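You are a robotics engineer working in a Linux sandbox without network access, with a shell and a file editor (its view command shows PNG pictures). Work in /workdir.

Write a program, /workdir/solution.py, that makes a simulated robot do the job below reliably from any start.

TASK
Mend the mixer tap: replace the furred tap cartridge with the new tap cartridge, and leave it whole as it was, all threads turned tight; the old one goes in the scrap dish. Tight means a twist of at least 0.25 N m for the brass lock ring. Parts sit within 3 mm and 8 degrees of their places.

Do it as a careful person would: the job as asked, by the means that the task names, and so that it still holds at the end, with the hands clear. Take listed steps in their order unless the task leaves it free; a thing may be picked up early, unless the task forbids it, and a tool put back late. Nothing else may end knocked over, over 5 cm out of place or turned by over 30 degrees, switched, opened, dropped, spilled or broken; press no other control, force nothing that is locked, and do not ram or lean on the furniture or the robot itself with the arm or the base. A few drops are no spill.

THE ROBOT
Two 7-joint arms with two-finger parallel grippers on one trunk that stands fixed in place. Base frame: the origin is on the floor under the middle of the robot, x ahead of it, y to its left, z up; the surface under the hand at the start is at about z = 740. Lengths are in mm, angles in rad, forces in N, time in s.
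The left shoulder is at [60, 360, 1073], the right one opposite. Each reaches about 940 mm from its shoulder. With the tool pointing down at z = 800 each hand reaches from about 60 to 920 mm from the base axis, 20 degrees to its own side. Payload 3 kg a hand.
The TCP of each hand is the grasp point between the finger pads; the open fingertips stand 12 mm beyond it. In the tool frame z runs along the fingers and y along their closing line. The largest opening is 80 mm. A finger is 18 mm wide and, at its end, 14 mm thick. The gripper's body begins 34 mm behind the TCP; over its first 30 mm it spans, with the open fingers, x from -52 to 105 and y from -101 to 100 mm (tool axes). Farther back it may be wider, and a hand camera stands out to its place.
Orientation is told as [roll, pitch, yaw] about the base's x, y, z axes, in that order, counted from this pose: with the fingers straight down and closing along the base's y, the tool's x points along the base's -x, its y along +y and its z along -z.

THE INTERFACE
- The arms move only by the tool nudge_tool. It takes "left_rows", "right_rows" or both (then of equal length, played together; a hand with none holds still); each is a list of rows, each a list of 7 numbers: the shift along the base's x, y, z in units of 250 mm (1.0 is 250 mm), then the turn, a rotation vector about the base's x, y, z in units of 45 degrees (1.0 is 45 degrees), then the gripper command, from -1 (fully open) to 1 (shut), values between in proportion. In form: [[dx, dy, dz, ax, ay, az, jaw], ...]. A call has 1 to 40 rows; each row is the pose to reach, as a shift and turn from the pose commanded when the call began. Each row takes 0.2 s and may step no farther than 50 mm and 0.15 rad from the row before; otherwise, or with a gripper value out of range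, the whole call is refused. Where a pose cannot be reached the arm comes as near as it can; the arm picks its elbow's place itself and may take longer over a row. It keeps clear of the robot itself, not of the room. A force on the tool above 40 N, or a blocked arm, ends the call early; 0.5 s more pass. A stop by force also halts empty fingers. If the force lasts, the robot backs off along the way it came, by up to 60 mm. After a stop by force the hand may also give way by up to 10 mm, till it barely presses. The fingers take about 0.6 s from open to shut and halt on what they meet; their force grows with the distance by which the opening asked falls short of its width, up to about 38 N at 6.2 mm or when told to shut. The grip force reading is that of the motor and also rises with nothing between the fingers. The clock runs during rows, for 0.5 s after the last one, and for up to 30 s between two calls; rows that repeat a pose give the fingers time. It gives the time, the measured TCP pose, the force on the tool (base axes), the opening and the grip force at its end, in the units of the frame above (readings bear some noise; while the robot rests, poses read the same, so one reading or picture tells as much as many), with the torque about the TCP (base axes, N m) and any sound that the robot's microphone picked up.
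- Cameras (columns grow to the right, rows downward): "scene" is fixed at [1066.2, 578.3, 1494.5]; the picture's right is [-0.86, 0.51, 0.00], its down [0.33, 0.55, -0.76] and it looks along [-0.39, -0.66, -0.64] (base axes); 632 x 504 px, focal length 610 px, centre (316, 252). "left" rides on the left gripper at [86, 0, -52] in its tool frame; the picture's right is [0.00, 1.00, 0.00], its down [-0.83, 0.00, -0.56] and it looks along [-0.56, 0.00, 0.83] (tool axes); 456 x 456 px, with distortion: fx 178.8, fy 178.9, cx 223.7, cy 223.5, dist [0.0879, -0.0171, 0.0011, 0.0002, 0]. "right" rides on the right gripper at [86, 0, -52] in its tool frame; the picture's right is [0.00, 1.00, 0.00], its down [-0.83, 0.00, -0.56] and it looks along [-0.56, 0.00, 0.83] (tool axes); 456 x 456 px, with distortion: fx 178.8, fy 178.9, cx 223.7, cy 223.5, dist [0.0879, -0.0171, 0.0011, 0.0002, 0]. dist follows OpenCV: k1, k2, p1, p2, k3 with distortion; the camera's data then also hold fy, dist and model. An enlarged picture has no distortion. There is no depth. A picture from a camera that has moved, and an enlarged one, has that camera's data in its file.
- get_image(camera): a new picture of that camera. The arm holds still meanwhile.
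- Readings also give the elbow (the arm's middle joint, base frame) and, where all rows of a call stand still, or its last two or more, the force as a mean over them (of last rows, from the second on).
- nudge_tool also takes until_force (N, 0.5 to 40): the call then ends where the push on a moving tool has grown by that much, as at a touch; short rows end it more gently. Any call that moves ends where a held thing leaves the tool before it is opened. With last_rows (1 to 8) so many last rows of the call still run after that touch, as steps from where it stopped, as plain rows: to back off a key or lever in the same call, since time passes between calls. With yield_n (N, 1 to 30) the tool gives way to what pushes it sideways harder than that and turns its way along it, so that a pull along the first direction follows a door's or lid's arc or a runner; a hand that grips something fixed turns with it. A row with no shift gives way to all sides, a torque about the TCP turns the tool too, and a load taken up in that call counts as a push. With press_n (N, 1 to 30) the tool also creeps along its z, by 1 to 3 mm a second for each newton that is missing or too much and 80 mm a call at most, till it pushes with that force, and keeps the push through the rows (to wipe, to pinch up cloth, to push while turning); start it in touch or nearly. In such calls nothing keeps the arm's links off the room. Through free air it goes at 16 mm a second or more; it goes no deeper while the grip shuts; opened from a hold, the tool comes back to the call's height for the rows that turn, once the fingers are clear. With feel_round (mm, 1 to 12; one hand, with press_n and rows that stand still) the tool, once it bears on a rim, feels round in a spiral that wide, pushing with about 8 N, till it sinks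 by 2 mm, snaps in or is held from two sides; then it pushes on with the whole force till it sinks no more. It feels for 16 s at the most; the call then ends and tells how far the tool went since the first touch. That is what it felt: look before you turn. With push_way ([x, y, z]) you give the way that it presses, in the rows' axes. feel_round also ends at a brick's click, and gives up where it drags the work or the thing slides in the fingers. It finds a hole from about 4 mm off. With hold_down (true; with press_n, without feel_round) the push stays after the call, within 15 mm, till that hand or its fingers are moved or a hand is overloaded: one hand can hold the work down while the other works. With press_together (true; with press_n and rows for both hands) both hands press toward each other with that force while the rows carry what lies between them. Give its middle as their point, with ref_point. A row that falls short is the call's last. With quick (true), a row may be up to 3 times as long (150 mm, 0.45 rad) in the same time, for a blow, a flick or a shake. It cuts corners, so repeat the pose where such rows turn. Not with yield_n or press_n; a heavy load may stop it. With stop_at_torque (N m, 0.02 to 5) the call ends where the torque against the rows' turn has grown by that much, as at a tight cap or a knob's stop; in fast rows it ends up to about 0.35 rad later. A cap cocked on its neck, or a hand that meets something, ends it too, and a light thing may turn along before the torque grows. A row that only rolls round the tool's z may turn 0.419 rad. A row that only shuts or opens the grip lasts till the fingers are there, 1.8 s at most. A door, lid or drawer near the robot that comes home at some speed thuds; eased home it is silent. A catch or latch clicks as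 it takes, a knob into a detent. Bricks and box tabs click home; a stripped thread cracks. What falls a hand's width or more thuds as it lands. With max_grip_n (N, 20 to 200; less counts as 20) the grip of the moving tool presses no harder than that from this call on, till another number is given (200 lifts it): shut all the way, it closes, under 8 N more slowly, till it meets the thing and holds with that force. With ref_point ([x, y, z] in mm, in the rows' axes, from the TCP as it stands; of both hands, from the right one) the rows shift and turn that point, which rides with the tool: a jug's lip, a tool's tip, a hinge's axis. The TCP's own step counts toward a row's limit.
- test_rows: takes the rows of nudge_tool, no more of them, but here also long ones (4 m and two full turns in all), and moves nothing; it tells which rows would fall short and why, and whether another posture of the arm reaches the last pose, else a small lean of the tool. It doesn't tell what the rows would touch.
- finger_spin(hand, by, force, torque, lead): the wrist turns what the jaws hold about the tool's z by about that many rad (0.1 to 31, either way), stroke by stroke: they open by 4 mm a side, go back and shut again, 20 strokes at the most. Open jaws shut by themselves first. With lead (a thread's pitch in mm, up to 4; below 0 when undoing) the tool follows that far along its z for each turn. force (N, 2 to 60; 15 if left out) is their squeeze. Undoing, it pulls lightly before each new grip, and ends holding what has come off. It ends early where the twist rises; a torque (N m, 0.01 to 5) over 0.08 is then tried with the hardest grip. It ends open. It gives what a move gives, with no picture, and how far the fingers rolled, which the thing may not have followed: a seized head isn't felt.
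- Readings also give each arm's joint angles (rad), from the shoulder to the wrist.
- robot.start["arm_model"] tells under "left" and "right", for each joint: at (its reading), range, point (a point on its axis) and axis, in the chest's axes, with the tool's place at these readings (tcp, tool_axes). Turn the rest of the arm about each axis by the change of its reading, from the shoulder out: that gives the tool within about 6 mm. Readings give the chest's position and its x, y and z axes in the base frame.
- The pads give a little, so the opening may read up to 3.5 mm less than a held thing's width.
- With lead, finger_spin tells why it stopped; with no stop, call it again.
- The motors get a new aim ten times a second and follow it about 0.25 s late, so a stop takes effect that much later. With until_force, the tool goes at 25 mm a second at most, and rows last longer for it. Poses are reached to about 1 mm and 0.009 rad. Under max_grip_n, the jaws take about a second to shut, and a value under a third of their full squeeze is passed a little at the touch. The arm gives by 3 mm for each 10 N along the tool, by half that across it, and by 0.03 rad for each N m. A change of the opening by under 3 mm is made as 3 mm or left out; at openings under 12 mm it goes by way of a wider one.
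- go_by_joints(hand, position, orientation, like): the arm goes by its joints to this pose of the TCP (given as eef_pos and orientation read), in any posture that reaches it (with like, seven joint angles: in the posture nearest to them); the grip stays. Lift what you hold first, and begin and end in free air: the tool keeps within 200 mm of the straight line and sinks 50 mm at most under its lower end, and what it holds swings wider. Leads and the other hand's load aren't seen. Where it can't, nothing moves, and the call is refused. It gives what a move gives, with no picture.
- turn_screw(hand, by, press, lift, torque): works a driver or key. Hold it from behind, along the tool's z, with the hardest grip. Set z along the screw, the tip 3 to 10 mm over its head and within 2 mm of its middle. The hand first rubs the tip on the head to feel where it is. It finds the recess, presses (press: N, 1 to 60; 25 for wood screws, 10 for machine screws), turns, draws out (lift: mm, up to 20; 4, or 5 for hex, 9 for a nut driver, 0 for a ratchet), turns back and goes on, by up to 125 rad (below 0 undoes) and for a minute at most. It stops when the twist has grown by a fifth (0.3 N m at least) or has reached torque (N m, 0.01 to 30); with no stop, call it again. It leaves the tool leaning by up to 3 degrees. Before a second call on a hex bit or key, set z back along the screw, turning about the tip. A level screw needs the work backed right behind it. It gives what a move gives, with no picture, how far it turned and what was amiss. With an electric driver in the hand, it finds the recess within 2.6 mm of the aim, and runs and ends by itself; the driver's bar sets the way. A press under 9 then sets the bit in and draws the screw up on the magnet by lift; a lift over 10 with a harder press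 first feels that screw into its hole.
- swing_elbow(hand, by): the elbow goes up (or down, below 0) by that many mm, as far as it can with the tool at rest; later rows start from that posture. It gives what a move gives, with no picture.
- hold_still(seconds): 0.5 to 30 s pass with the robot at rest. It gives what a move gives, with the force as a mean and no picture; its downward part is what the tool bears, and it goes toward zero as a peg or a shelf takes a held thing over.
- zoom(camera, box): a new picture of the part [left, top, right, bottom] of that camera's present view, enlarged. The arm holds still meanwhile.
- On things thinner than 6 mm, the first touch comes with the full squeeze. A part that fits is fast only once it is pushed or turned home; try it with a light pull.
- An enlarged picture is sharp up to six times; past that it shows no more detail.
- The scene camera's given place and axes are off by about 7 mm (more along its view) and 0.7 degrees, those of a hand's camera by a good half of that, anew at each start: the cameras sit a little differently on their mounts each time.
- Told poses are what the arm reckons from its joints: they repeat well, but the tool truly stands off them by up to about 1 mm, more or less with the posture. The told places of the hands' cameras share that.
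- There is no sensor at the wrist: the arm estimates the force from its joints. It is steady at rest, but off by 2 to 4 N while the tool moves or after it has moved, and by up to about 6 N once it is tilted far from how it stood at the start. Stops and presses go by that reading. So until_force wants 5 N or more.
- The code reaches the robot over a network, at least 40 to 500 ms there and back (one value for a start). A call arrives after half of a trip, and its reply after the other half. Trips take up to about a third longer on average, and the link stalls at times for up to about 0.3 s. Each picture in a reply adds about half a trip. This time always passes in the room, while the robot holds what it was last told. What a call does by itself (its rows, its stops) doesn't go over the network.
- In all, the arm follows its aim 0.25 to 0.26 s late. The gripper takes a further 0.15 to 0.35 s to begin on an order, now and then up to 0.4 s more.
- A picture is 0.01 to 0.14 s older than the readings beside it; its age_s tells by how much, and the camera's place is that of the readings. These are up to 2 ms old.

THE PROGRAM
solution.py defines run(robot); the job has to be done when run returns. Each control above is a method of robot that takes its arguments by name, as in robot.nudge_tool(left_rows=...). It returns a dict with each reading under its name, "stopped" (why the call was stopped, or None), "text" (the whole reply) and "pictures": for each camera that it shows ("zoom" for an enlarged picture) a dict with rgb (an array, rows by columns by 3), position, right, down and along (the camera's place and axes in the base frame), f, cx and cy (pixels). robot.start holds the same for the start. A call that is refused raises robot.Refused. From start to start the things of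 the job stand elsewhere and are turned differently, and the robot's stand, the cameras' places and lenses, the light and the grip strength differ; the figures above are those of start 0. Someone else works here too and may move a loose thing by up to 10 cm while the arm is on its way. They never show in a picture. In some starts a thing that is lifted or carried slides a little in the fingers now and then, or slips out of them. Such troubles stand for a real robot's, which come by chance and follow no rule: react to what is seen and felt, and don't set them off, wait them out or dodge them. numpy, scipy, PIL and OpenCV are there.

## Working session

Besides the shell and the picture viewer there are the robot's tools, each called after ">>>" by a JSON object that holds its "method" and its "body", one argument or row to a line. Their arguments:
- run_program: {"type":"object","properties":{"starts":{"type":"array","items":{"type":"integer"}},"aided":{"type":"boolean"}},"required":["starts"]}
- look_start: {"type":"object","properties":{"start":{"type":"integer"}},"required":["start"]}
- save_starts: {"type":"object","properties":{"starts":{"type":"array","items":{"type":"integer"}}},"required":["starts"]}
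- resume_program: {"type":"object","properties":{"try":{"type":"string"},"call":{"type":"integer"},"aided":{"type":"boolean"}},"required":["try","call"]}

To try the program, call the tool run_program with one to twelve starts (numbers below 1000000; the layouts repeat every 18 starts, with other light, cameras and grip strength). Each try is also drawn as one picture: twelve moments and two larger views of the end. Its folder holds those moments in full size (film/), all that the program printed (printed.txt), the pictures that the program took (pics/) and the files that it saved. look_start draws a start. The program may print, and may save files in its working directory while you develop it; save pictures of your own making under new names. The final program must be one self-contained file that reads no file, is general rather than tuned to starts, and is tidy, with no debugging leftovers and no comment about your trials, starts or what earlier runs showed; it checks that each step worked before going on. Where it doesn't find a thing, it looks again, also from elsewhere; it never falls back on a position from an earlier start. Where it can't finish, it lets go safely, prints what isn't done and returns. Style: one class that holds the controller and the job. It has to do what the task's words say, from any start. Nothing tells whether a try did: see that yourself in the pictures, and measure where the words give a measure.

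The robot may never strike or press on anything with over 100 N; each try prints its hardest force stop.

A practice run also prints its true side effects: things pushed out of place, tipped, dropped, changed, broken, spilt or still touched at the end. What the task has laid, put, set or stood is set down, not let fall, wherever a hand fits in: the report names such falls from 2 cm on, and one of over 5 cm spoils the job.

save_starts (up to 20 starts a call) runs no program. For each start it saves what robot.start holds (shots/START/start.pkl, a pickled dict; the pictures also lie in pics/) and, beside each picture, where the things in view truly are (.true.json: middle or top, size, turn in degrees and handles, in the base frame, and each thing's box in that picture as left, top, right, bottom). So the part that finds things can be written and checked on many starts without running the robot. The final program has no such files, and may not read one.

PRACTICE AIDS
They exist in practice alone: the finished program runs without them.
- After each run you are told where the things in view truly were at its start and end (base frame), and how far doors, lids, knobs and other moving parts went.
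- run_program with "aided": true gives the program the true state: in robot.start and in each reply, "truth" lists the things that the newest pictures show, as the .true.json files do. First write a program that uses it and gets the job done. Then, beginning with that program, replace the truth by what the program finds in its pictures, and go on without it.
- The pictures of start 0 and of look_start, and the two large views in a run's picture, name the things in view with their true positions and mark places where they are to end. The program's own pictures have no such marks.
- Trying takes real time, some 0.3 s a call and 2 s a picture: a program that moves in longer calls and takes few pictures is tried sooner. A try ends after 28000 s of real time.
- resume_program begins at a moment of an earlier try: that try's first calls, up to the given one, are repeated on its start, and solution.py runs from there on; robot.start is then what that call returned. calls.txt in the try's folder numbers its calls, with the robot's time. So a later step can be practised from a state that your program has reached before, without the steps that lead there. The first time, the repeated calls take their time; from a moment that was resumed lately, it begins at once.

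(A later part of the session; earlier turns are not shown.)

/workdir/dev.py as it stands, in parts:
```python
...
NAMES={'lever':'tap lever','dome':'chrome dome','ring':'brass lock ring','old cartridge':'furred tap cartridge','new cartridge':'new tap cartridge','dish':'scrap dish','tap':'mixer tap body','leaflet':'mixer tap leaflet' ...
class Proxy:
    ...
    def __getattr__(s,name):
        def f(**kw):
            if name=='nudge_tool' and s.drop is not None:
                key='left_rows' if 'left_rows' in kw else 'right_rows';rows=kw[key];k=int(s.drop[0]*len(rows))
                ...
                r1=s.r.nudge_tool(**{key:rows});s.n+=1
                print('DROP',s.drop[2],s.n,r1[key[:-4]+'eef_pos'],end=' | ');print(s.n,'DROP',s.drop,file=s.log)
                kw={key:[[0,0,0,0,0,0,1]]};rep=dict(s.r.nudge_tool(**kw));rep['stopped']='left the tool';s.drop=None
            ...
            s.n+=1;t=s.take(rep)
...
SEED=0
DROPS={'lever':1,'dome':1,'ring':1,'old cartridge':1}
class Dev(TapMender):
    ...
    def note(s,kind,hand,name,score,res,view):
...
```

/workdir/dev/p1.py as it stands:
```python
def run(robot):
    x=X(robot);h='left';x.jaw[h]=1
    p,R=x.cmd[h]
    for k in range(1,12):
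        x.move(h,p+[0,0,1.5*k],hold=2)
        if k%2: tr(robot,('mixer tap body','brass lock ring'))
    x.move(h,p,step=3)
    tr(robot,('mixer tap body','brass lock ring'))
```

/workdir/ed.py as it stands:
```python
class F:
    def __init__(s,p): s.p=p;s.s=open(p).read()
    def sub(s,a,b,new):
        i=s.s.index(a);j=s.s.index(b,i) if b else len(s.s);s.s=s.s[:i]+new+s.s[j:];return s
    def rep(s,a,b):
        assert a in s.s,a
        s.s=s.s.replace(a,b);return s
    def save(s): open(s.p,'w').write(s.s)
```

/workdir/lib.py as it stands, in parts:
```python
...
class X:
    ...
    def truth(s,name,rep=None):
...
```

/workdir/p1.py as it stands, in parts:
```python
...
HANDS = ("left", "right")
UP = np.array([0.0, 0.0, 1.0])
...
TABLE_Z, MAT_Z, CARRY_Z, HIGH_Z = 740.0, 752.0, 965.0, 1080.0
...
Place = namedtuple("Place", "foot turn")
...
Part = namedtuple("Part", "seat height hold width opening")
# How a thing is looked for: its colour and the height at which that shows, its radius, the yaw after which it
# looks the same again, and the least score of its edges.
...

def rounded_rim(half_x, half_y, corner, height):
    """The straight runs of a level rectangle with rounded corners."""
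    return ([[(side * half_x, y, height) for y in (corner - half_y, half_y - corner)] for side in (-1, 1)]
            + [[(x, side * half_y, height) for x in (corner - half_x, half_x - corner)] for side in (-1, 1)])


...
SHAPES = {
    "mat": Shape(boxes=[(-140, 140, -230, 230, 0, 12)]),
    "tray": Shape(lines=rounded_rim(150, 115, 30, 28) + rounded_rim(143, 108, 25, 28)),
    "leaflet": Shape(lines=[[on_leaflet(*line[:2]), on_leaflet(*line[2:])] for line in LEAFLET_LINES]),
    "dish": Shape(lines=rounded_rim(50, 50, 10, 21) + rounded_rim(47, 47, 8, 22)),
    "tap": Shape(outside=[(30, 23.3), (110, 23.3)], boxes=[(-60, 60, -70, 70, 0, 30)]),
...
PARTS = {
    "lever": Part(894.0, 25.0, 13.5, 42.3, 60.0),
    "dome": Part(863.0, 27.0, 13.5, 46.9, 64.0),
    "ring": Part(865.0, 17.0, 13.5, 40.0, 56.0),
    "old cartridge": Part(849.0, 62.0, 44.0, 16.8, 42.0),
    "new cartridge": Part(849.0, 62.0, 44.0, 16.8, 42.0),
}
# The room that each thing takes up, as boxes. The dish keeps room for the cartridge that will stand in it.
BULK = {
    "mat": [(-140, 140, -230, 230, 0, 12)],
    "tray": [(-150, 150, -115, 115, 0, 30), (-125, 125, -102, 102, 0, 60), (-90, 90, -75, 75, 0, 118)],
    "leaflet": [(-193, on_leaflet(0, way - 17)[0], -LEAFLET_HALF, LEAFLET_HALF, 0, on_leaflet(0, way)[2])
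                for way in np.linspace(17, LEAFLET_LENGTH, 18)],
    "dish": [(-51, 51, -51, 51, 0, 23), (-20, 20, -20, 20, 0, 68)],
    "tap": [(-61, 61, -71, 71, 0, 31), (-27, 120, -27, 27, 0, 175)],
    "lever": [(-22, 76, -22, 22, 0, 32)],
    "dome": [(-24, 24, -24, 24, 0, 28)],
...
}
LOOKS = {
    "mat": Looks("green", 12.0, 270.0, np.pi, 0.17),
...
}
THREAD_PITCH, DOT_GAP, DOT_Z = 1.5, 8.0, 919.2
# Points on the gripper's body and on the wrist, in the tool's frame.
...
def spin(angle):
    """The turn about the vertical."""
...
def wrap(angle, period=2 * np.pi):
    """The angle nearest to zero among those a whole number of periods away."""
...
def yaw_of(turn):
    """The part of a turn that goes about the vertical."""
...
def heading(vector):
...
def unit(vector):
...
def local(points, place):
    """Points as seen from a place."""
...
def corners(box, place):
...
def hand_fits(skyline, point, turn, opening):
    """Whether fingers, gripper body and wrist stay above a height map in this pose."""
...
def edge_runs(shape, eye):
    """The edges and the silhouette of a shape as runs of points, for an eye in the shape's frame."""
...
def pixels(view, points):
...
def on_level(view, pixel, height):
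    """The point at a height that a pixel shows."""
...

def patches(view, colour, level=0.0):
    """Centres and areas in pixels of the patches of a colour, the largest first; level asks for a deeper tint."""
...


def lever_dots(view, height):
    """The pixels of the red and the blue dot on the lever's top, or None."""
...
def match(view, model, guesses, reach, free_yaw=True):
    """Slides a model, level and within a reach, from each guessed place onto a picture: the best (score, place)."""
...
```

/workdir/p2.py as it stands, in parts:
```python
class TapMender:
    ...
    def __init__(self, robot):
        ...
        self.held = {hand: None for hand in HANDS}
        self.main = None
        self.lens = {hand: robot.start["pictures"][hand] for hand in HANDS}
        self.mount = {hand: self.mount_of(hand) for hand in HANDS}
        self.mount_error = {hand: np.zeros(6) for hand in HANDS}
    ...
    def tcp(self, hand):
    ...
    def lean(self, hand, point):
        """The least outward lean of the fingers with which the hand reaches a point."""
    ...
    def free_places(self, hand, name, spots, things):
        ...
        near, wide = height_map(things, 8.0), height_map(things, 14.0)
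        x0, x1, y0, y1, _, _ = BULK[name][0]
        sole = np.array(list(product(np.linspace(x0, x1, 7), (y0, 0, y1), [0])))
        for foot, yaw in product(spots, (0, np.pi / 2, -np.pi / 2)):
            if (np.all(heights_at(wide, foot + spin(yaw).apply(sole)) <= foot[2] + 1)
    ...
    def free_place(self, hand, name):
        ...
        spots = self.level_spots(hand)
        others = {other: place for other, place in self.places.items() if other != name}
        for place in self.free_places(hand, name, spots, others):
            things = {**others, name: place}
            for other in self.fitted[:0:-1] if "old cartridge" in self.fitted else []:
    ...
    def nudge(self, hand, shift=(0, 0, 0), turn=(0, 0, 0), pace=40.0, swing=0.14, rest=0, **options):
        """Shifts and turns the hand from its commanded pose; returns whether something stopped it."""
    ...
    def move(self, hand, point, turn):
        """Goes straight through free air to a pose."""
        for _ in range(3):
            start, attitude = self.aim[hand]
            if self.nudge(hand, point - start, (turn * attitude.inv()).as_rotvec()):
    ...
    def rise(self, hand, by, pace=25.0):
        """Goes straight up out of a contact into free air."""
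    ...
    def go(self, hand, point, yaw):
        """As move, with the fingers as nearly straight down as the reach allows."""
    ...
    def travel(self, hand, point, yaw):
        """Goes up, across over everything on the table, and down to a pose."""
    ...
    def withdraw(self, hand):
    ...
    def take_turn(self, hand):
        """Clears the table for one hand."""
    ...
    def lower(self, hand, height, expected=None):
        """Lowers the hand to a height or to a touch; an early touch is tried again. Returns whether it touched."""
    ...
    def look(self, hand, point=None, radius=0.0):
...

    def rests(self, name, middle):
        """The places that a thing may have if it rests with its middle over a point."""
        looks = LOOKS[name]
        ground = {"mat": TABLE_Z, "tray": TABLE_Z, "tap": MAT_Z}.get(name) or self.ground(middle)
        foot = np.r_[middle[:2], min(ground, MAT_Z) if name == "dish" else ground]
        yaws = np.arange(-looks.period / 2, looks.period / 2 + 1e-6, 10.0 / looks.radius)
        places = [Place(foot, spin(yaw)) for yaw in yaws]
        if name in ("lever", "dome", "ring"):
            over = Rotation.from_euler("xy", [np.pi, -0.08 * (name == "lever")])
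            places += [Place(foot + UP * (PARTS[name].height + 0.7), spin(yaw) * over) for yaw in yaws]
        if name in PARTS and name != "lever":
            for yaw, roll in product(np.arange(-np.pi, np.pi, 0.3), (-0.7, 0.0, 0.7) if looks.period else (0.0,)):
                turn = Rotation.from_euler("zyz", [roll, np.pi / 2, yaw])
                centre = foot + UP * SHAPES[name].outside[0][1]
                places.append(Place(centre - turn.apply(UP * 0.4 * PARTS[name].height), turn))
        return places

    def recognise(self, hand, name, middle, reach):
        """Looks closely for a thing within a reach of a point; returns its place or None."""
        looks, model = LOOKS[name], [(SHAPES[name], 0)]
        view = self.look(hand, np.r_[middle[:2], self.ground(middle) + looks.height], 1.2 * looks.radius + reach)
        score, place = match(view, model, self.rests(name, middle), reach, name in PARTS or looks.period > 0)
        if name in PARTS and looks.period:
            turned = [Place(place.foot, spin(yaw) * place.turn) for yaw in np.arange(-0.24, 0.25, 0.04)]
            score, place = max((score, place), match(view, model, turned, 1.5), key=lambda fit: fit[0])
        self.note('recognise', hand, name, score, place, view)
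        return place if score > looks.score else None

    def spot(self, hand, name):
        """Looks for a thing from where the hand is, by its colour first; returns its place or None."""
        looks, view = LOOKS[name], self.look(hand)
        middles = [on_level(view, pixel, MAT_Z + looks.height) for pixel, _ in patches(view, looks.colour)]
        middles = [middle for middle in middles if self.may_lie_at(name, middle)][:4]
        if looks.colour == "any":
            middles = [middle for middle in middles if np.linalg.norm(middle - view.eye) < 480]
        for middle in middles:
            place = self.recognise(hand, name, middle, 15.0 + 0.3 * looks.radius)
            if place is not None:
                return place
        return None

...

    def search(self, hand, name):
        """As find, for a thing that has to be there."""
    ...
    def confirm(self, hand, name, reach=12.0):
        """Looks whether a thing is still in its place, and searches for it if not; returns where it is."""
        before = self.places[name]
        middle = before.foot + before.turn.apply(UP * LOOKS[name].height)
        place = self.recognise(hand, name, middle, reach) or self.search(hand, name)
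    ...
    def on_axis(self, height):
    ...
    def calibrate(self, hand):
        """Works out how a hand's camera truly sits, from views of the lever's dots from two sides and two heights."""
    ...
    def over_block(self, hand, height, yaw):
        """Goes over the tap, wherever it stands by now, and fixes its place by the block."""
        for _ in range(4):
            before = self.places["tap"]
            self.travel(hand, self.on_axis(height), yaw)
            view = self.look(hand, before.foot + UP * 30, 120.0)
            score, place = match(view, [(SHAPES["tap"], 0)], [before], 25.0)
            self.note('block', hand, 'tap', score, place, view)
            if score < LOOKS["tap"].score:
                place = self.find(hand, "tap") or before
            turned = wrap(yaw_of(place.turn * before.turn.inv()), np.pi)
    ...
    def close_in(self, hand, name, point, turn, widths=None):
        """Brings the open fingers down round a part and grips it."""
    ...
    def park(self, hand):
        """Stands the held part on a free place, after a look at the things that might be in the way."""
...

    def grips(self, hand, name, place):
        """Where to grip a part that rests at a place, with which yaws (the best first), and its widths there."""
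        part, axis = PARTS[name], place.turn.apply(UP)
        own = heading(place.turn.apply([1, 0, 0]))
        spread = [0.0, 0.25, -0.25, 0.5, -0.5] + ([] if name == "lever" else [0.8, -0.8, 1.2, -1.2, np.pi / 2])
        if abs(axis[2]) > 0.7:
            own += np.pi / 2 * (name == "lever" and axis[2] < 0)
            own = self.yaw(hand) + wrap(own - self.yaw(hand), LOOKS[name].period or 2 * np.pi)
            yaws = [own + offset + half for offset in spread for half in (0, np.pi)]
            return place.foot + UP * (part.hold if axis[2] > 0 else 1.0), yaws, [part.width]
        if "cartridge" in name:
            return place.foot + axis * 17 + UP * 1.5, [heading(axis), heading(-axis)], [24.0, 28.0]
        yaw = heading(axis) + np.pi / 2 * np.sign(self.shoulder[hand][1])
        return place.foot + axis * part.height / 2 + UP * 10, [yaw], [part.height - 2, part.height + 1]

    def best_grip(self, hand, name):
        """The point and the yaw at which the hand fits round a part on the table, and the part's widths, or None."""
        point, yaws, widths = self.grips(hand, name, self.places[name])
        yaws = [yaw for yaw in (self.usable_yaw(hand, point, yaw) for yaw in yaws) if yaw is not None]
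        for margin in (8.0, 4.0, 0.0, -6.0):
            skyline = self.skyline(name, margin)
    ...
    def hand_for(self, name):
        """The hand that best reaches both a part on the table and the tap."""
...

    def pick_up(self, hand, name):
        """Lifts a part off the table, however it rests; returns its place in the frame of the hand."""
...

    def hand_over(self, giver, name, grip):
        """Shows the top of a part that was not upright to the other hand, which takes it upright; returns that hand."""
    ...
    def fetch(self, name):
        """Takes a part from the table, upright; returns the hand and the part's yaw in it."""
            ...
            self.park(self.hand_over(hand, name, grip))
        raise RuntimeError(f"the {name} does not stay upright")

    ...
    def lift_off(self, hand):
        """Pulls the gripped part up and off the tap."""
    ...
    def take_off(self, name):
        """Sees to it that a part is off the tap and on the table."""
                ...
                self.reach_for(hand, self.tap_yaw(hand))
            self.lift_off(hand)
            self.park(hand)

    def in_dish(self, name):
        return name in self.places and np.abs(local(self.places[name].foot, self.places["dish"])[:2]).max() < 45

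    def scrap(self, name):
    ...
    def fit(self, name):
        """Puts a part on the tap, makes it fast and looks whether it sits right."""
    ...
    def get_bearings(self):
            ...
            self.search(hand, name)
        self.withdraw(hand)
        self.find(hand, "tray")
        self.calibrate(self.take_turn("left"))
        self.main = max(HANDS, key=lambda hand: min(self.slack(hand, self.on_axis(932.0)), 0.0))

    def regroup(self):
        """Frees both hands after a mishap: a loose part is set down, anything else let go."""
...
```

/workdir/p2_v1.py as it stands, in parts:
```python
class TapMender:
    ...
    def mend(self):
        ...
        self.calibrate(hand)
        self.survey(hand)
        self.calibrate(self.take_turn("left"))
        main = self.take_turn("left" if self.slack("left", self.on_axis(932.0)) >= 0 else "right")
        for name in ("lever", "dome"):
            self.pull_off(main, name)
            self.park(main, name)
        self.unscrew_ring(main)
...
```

View /workdir/tmp/a.png

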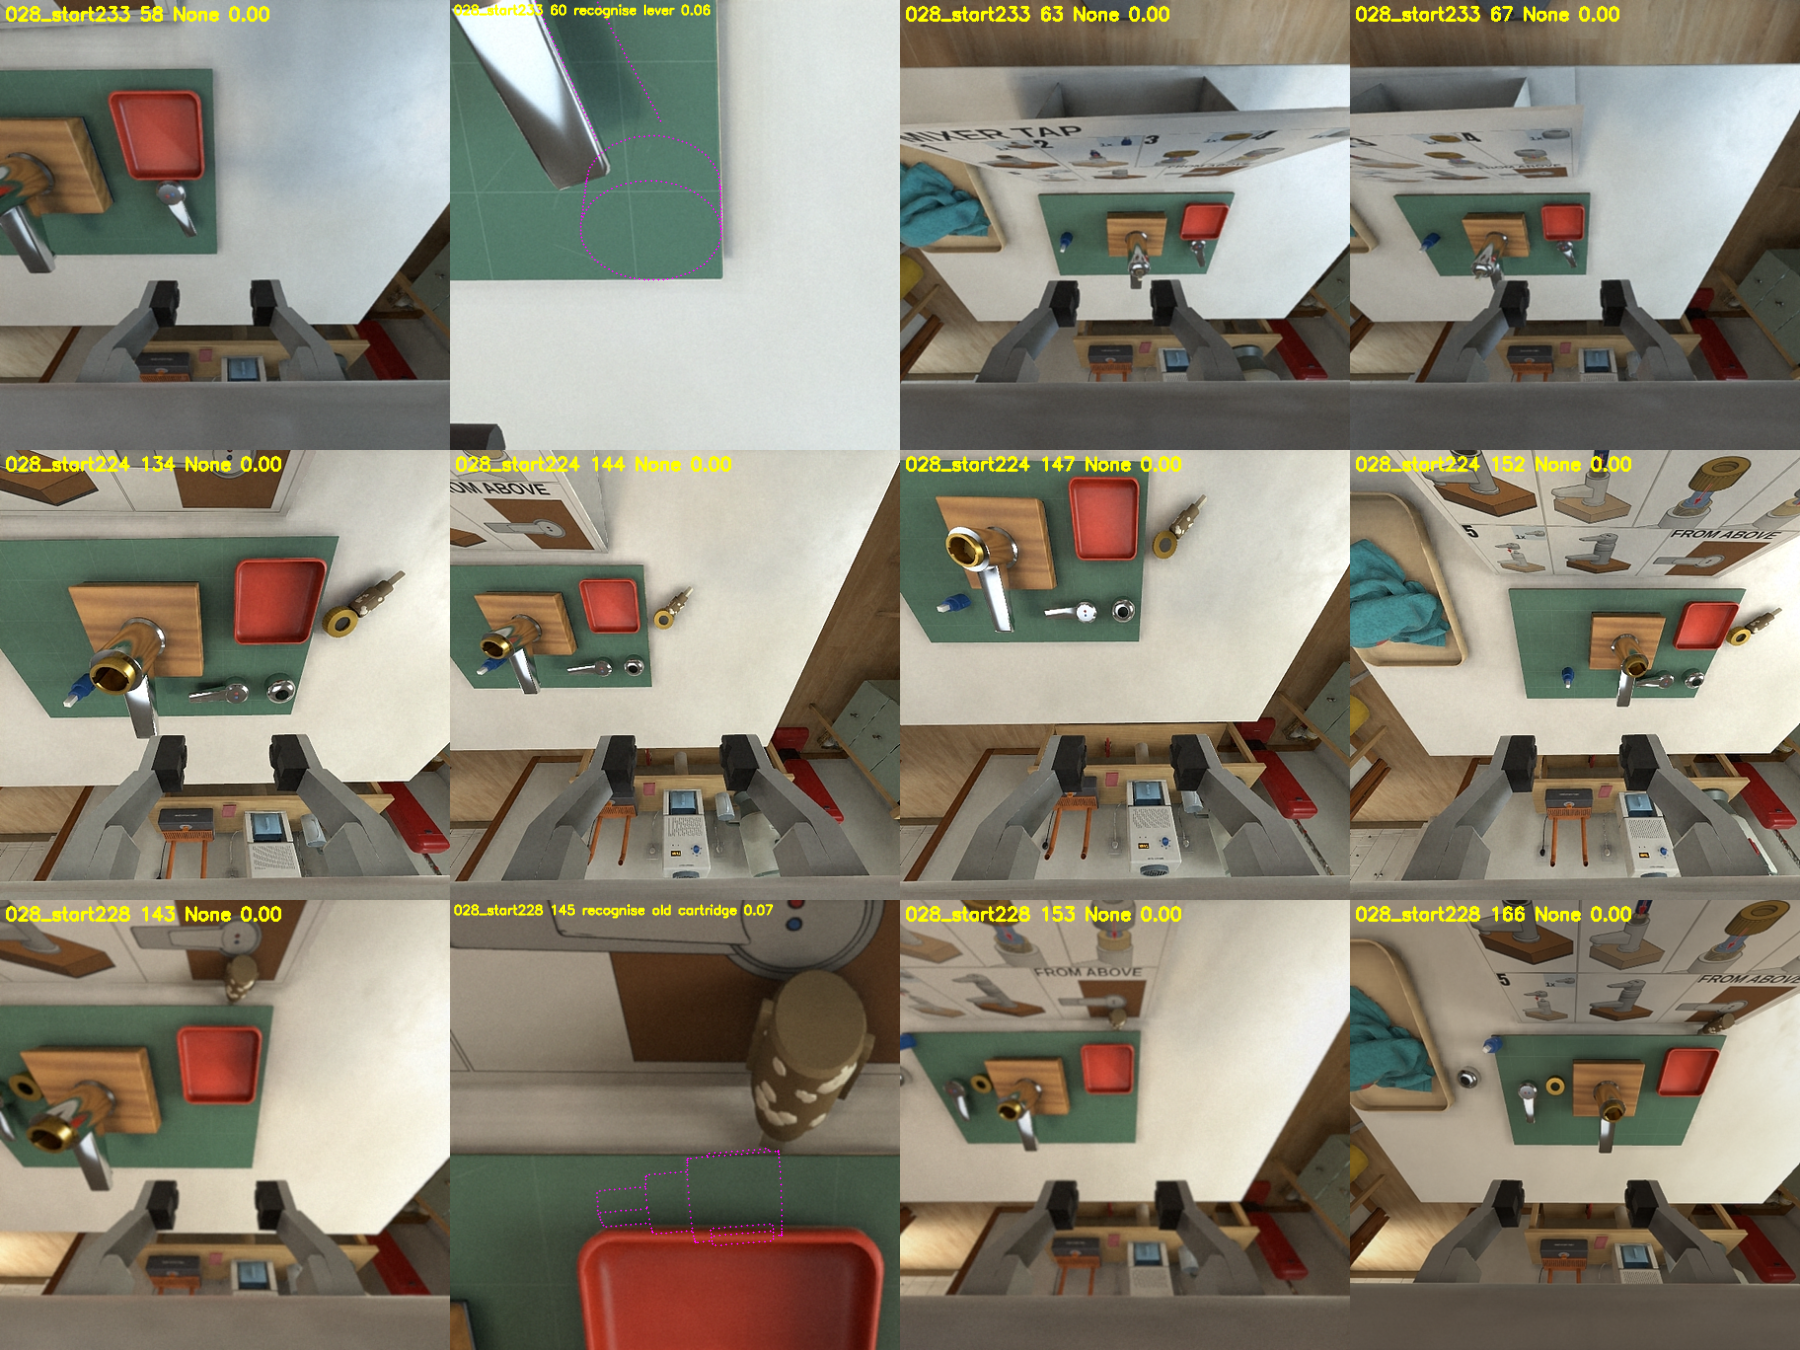

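```bash
cd /workdir && cp p1.py p1_v2.py && cp p2.py p2_v2.py && python3 - <<'EOF'
from ed import F
f=F('p1.py')
f.sub('# How a thing is looked for','\n\ndef rounded_rim','''# How a thing is looked for: its colour if that is its own, its middle and radius, the yaw after which it looks
# the same again, the least score of its edges, and the attitudes (turns about z, x, y) that a fall may leave it in.
Looks = namedtuple("Looks", "colour middle radius period score tumbles", defaults=[()])
''')
f.rep('# The room that each thing takes up, as boxes. The dish keeps room for the cartridge that will stand in it.','# The room that each thing takes up, as boxes.')
f.rep('''    "dish": [(-51, 51, -51, 51, 0, 23), (-20, 20, -20, 20, 0, 68)],''','''    "dish": [(-51, -45, -51, 51, 0, 23), (45, 51, -51, 51, 0, 23), (-51, 51, -51, -45, 0, 23),
             (-51, 51, 45, 51, 0, 23)],''')
f.rep('''    "lever": [(-22, 76, -22, 22, 0, 32)],''','''    "lever": [(-22, 22, -22, 22, 0, 26), (0, 76, -12, 12, 18, 32)],''')
f.sub('LOOKS = {','THREAD_PITCH, DOT_GAP','''LYING = [(roll, 0, np.pi / 2) for roll in (-0.7, 0.0, 0.7)]
LOOKS = {
    "mat": Looks("green", (0, 0, 12), 270.0, np.pi, 0.17),
    "tray": Looks("teal", (0, 0, 60), 190.0, np.pi, 0.10),
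    "dish": Looks("red", (0, 0, 12), 70.0, np.pi / 2, 0.13),
    "tap": Looks("wood", (0, 0, 30), 92.0, np.pi, 0.11),
    "lever": Looks(None, (19, 0, 17), 53.0, 2 * np.pi, 0.115,
                   [(0, np.pi, -0.08), (0, np.pi / 2, 0.18), (0, -np.pi / 2, 0.18)]),
    "dome": Looks(None, (0, 0, 14), 28.0, 0.0, 0.10, [(0, np.pi, 0), (0, 0, np.pi / 2)]),
    "ring": Looks(None, (0, 0, 9), 26.0, 0.0, 0.15, [(0, np.pi, 0), (0, 0, np.pi / 2)]),
    "old cartridge": Looks(None, (0, 0, 24), 36.0, np.pi, 0.105, LYING),
    "new cartridge": Looks("deep blue", (0, 0, 24), 36.0, np.pi, 0.105, LYING),
}
''')
f.sub('def patches(view','def lever_dots','''def shades(rgb):
    """A picture smoothed and on a logarithmic scale, where light of another strength only adds a constant."""
    return np.log(cv2.GaussianBlur(rgb.astype(np.float32), (0, 0), 1.0) + 8)


def blobs(mask):
    """Centres and areas in pixels of the patches of a mask, the largest first."""
    mask = cv2.morphologyEx(mask.astype(np.uint8), cv2.MORPH_OPEN, np.ones((3, 3)))
    found = []
    for contour in cv2.findContours(mask, cv2.RETR_EXTERNAL, cv2.CHAIN_APPROX_NONE)[0]:
        moments = cv2.moments(cv2.convexHull(contour))
        if moments["m00"] > 8:
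            found.append((np.array([moments["m10"], moments["m01"]]) / moments["m00"], moments["m00"]))
    return sorted(found, key=lambda patch: -patch[1])


def patches(view, colour, level=0.0):
    """The patches of a colour; level asks for a deeper tint."""
    red, green, blue = np.moveaxis(shades(view.rgb), -1, 0)
    tint = {"red": np.minimum(red - green - 0.3, (red - green) / 2 - (green - blue)),
            "blue": np.minimum(blue - red - 0.3, blue - green - 0.1),
            "deep blue": np.minimum(blue - red - 0.55, blue - green - 0.28),
            "green": np.minimum(green - red - 0.15, green - blue + 0.1),
            "teal": np.minimum(green - red - 0.45, blue - red - 0.4),
            "wood": np.minimum(red - green - 0.15, green - blue - 0.3)}[colour]
    return blobs(tint > level)


def changes(before, view, boxes):
    """The patches in which a view differs from an earlier one from the same spot, except within some boxes."""
    marks = np.float32(before.centre + before.f * np.array(list(product((-0.5, 0.5), (-0.8, 0.0)))))
    shifted = np.float32([pixels(view, on_level(before, mark, MAT_Z)) for mark in marks])
    old = shades(cv2.warpPerspective(before.rgb, cv2.getPerspectiveTransform(marks, shifted), view.rgb.shape[:2],
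                                     borderMode=cv2.BORDER_REPLICATE))
    new = shades(view.rgb)
    new -= np.median(new - old, axis=(0, 1))
    excess = np.maximum(new - cv2.dilate(old, None), cv2.erode(old, None) - new).max(axis=2)
    excess = cv2.morphologyEx(excess, cv2.MORPH_CLOSE, np.ones((5, 5)))
    for box in boxes:
        cv2.fillConvexPoly(excess, cv2.convexHull(np.int32(np.clip(pixels(view, box).round(), -1e4, 1e4))), 0)
    return blobs(excess > 0.17)


''')
f.save()

f=F('p2.py')
f.rep('''        self.main = None
''','''        self.main = None
        self.surveys = {hand: [] for hand in HANDS}
''')
f.rep('''        x0, x1, y0, y1, _, _ = BULK[name][0]
        sole = np.array(list(product(np.linspace(x0, x1, 7), (y0, 0, y1), [0])))
''','''        sole = np.array([point for x0, x1, y0, y1, _, _ in BULK[name]
                         for point in product(np.linspace(x0, x1, 5), (y0, 0, y1), [0])])
''')
f.rep('''        others = {other: place for other, place in self.places.items() if other != name}
''','''        others = {other: place for other, place in self.places.items() if other != name}
        others.setdefault("old cartridge", Place(others["dish"].foot + UP * 4, spin(0.0)))
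''')
f.sub('    def rests(self, name, middle):','    def search(self, hand, name):','''    def rests(self, name, middle):
        """The places that a thing may have if it rests with its middle over a point."""
        looks = LOOKS[name]
        ground = {"mat": TABLE_Z, "tray": TABLE_Z, "tap": MAT_Z}.get(name) or self.ground(middle)
        ground = min(ground, MAT_Z) if name == "dish" else ground
        outline = np.concatenate(edge_runs(SHAPES[name], np.array([500.0, 0.0, 0.0])))
        places = []
        for tumble in [(0, 0, 0), *looks.tumbles]:
            tilt = Rotation.from_euler("zxy", tumble)
            period = 2 * np.pi if tumble[2] else looks.period
            height = ground - tilt.apply(outline)[:, 2].min() * any(tumble)
            for yaw in np.arange(-period / 2, period / 2 + 1e-6, 10.0 / looks.radius):
                turn = spin(yaw) * tilt
                places.append(Place(np.r_[(middle - turn.apply(looks.middle))[:2], height], turn))
        return places

    def recognise(self, hand, name, middle, reach):
        """Looks closely for a thing within a reach of a point; returns its place or None."""
        looks, model = LOOKS[name], [(SHAPES[name], 0)]
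        view = self.look(hand, middle, 1.2 * looks.radius + reach)
        score, place = match(view, model, self.rests(name, middle), reach, name in PARTS or looks.period > 0)
        if name in PARTS and looks.period:
            turned = [Place(place.foot, spin(yaw) * place.turn) for yaw in np.arange(-0.24, 0.25, 0.04)]
            score, place = max((score, place), match(view, model, turned, 1.5), key=lambda fit: fit[0])
        self.note('recognise', hand, name, score, place, view)
        return place if score > looks.score else None

    def spot(self, hand, name, view, found):
        """Looks for a thing at the largest of the patches found in a view; returns its place or None."""
        looks, middles = LOOKS[name], []
        for pixel, _ in found:
            middle = on_level(view, pixel, MAT_Z + looks.middle[2])
            if name in PARTS:
                middle = on_level(view, pixel, self.ground(middle) + 14.0)
            if self.may_lie_at(name, middle):
                middles.append(middle)
        places = (self.recognise(hand, name, middle, 15.0 + 0.3 * looks.radius) for middle in middles[:4])
        return next(filter(None, places), None)

    def may_lie_at(self, name, point):
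        """Whether a point is on the part of the table where a thing is worth looking for."""
        if name in ("mat", "tray"):
            return np.all(np.abs(point[:2] - [700, 0]) < [350, 750])
        x, y, _ = local(point, self.places["mat"])
        return -190 < x < 300 and abs(y) < 600

    def lookouts(self, hand):
        """Points from which the hand's camera oversees the table."""
        side = np.sign(self.shoulder[hand][1])
        return [np.array([x, side * y, HIGH_Z + 20])
                for x, y in ((560, 0), (560, 220), (690, 130), (520, -170), (690, 330))]

    def part_boxes(self):
        """The corners of the boxes taken up by the parts whose places are known, and by the top of the tap."""
        boxes = [corners(box, place) for name, place in self.places.items() if name in PARTS for box in BULK[name]]
        return boxes + [corners(box, self.places["tap"]) for box in TAP_TOP]

    def survey(self, hand):
        """Keeps pictures of the table, against which a part will show if it gets lost."""
        for y in (30.0, 240.0):
            point = self.on_axis(HIGH_Z) + [-60.0, y * np.sign(self.shoulder[hand][1]), 0.0]
            self.travel(hand, point, 0.0)
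            self.surveys[hand].append((point, self.look(hand), self.part_boxes()))

    def sightings(self, hand, name):
        """Yields views from one lookout after another, each with the patches in it that may be the thing."""
        colour = LOOKS[name].colour
        for lookout in [None] + self.lookouts(hand) if colour else []:
            if lookout is not None:
                self.travel(hand, lookout, 0.0)
            view = self.look(hand)
            yield view, patches(view, colour)
        for point, before, boxes in self.surveys[hand] if name in PARTS else []:
            self.travel(hand, point, 0.0)
            view = self.look(hand)
            yield view, changes(before, view, boxes + self.part_boxes())

    def find(self, hand, name):
        """Looks for a thing all over the table; notes and returns its place, or None."""
        self.places.pop(name, None)
        for view, found in self.sightings(hand, name):
            place = self.spot(hand, name, view, found)
            if place is not None:
                self.places[name] = place
                return place
        return None

''')
f.rep("middle = before.foot + before.turn.apply(UP * LOOKS[name].height)","middle = before.foot + before.turn.apply(LOOKS[name].middle)")
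f.rep('''        self.withdraw(hand)
        self.find(hand, "tray")
        self.calibrate(self.take_turn("left"))
''','''        self.survey(hand)
        self.withdraw(hand)
        self.find(hand, "tray")
        self.calibrate(self.take_turn("left"))
        self.survey("left")
''')
f.rep('''        for y in (30.0, 240.0):
            point = self.on_axis(HIGH_Z)''','''        self.surveys[hand] = []
        for y in (30.0, 240.0):
            point = self.on_axis(HIGH_Z)''')
f.save()
f=F('p1.py')
f.rep('LYING = [','TAP_TOP = [(-26, 26, -26, 26, 105, 172), (0, 80, -14, 14, 158, 177)]\nLYING = [')
f.save()
EOF
grep -n "looks.height\|\.height" p2.py | head -20
```

```text
466:        top = max([875.0] + [PARTS[name].seat + min(PARTS[name].height, 35) for name in self.fitted])
477:        view = self.look(hand, self.on_axis(part.seat + min(part.height, 35)), 45.0)
562:        return place.foot + axis * part.height / 2 + UP * 10, [yaw], [part.height - 2, part.height + 1]
784:        top = part.seat + part.height + 12.0
```

```bash
cd /workdir && python3 - <<'EOF'
from ed import F
f=F('p2.py')
f.sub('    def grips(self, hand, name, place):','    def best_grip(self, hand, name):','''    def grips(self, hand, name, place):
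        """Where to grip a part that rests at a place, with which yaws (the best first), and its widths there."""
        part, axis = PARTS[name], place.turn.apply(UP)
        own = heading(place.turn.apply([1, 0, 0]))
        spread = [0.0, 0.25, -0.25, 0.5, -0.5] + ([] if name == "lever" else [0.8, -0.8, 1.2, -1.2, np.pi / 2])
        if self.is_on_edge(name):
            return place.foot + axis * part.height / 2 + UP * 22, [heading(axis), heading(-axis)], []
        if "cartridge" in name and axis[2] < 0.7:
            yaws = [heading(way) + offset for offset in spread[:3] for way in (axis, -axis)]
            return place.foot + axis * 17 + UP * 1.5, yaws, [24.0, 28.0]
        own += np.pi / 2 * (name == "lever" and axis[2] < 0)
        own = self.yaw(hand) + wrap(own - self.yaw(hand), LOOKS[name].period or 2 * np.pi)
        yaws = [own + offset + half for offset in spread for half in (0, np.pi)]
        return place.foot + axis * (part.hold if axis[2] > 0 else -1.0), yaws, [part.width]

    def is_on_edge(self, name):
        """Whether one of the flat parts stands like a wheel."""
        return "cartridge" not in name and abs(self.places[name].turn.apply(UP)[2]) < 0.6

''')
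f.sub('    def pick_up(self, hand, name):','    def hand_over(self','''    def topple(self, hand, name, point, yaw):
        """Pushes over a part that stands on its edge under a point, onto its foot if there is room for that."""
        axis = unit(self.places[name].turn.apply(UP) * [1, 1, 0])
        skyline, back = self.skyline(name, 2.0), PARTS[name].height / 2 + 17
        way = next((way for way in (-axis, axis) if hand_fits(skyline, point - way * back, spin(yaw), 0.0)), -axis)
        self.opening[hand] = 0.0
        self.go(hand, point - way * back + UP * 25, yaw)
        self.lower(hand, point[2])
        self.nudge(hand, way * 42, pace=3.0, until_force=10.0)
        self.opening[hand] = PARTS[name].opening
        self.rise(hand, 70)
        self.places[name] = self.places[name]._replace(foot=self.places[name].foot + way * 25)

    def pick_up(self, hand, name):
        """Lifts a part off the table, however it rests; returns its place in the frame of the hand."""
        self.opening[hand] = PARTS[name].opening
        for looks in range(7):
            grip = self.best_grip(hand, name)
            if grip is None:
                del self.places[name]
                raise RuntimeError(f"there is no room for the hand at the {name}")
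            point, yaw, widths = grip
            is_close = looks > 0 and np.linalg.norm(point + UP * 58 - self.tcp(hand)) < 8.0
            self.travel(hand, point + UP * 58, yaw)
            if is_close and self.is_on_edge(name):
                self.topple(hand, name, point, yaw)
            elif is_close:
                place = self.places.pop(name)
                self.close_in(hand, name, point, self.lean(hand, point + UP * 22) * spin(yaw), widths)
                frame = Place(self.tcp(hand), self.turn(hand))
                self.rise(hand, 40, pace=15.0)
                return Place(local(place.foot, frame), frame.turn.inv() * place.turn)
            self.confirm(hand, name)
        raise RuntimeError(f"the {name} does not stay in its place")

''')
f.sub('        for _ in range(3):\n            hand = self.take_turn(self.hand_for(name))','        raise RuntimeError(f"the {name} does not stay upright")','''        for _ in range(4):
            hand = self.take_turn(self.hand_for(name))
            grip = self.pick_up(hand, name)
            tilt = np.arccos(np.clip(grip.turn.apply(UP)[2], -1, 1))
            if tilt < 0.1:
                return hand, yaw_of(grip.turn)
            self.park(hand if tilt < 1.0 else self.hand_over(hand, name, grip))
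''')
f.rep('''            self.lift_off(hand)
            self.park(hand)

''','''            self.lift_off(hand)
            self.park(hand)
        elif self.in_dish(name):
            self.park(self.fetch(name)[0])

''')
f.save()

f=F('dev.py')
f.rep("DROPS={'lever':1,'dome':1,'ring':1,'old cartridge':1}","DROPS={}")
f.save()
open('lab.py','w').write('''

class Lab(Dev):
    def true(s,name):
        t=s.robot.truth.get(NAMES[name]);return f"{np.int32(t['centre']-s.on_axis(0)).tolist()}t{t['tilt']}"
    def note(s,*a):
        import io,contextlib
        with contextlib.redirect_stdout(io.StringIO()): super().note(*a)
    def persist(s,step,*names):
        s.mish=[]
        for attempt in range(4):
            try:
                if attempt: s.regroup()
                step(*names);return True
            except (RuntimeError,s.robot.Refused) as e:
                s.mish.append(str(e).replace('the ','').replace(names[0] if names else '','').strip()[:24]+str(s.robot.n));print(s.robot.n,'MISHAP',e,file=s.robot.log)
        return False
    def drop(s,name,rng):
        s.take_off(name);hand,_=s.fetch(name);a=s.tcp(hand);b=s.on_axis(CARRY_Z)
        s.travel(hand,np.r_[a[:2],CARRY_Z],s.yaw(hand));a=s.tcp(hand)
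        if rng.random()<0.5: s.travel(hand,b,0.0);a,b=b,a
        s.robot.drop=(rng.random()*0.85,PARTS[name].width,name)
        try: s.go(hand,b,0.0)
        except RuntimeError: pass
        s.robot.drop=None
    def recover(s,name):
        s.take_off(name);s.park(s.fetch(name)[0])
    def shots(s,name):
        for hand in HANDS:
            s.take_turn(hand)
            for point,_,_ in s.surveys[hand]:
                s.travel(hand,point,0.0);s.look(hand);s.robot.meta[-1]['tag']='post '+name
                t=s.robot.fresh.get(NAMES[name])
                if t:
                    s.look(hand,np.array(t['centre']),1.2*LOOKS[name].radius+25);m=s.robot.meta[-1];m['tag']='true '+name;m['fix']=s.mount_error[hand].tolist()
    def mend(s):
        rng=np.random.default_rng(int(s.robot.start['pictures']['scene']['rgb'].sum())+SEED)
        s.persist(s.get_bearings)
        for name in ('lever','dome','ring'): s.persist(s.take_off,name)
        s.persist(s.scrap,'old cartridge')
        alive=list(PARTS);out=[]
        for i in range(NDROP):
            if not alive: break
            name=alive[rng.choice(len(alive),p=(w:=np.array([0.4 if 'cart' in a else 1 for a in alive]))/w.sum())]
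            if not s.persist(s.drop,name,rng): out.append(f'{name} nodrop {s.mish}');alive.remove(name);continue
            n=s.robot.n;s.regroup();hand=min(HANDS,key=s.is_withdrawn);s.travel(hand,s.surveys[hand][0][0],0.0);s.look(hand);tr=s.true(name)
            print(n,'LAB',name,tr,file=s.robot.log)
            ok=s.persist(s.recover,name);out.append(f"{n} {name[:5]} {tr} {'ok' if ok else 'FAIL'} {' '.join(s.mish)}")
            if not ok:
                alive.remove(name);s.persist(s.finish);s.persist(s.shots,name)
                if name in s.fitted: s.fitted.remove(name)
        print('\\n'+' | '.join(out))
NDROP=7
Dev=Lab
''')
f=F('dev.py')
f.rep("                print('DROP',s.drop[2],s.n,r1[key[:-4]+'eef_pos'],end=' | ');","                if DROPS: print('DROP',s.drop[2],s.n,end=' | ')\n                ")
f.save()
EOF
cat > mklab.sh <<'EOF'
#!/bin/bash
cat p1.py p2.py dev.py lab.py > solution.py && python3 -m py_compile solution.py && python3 -m pyflakes solution.py 2>/dev/null; true
EOF
chmod +x mklab.sh; ./mklab.sh
```

```text
(no output)
```

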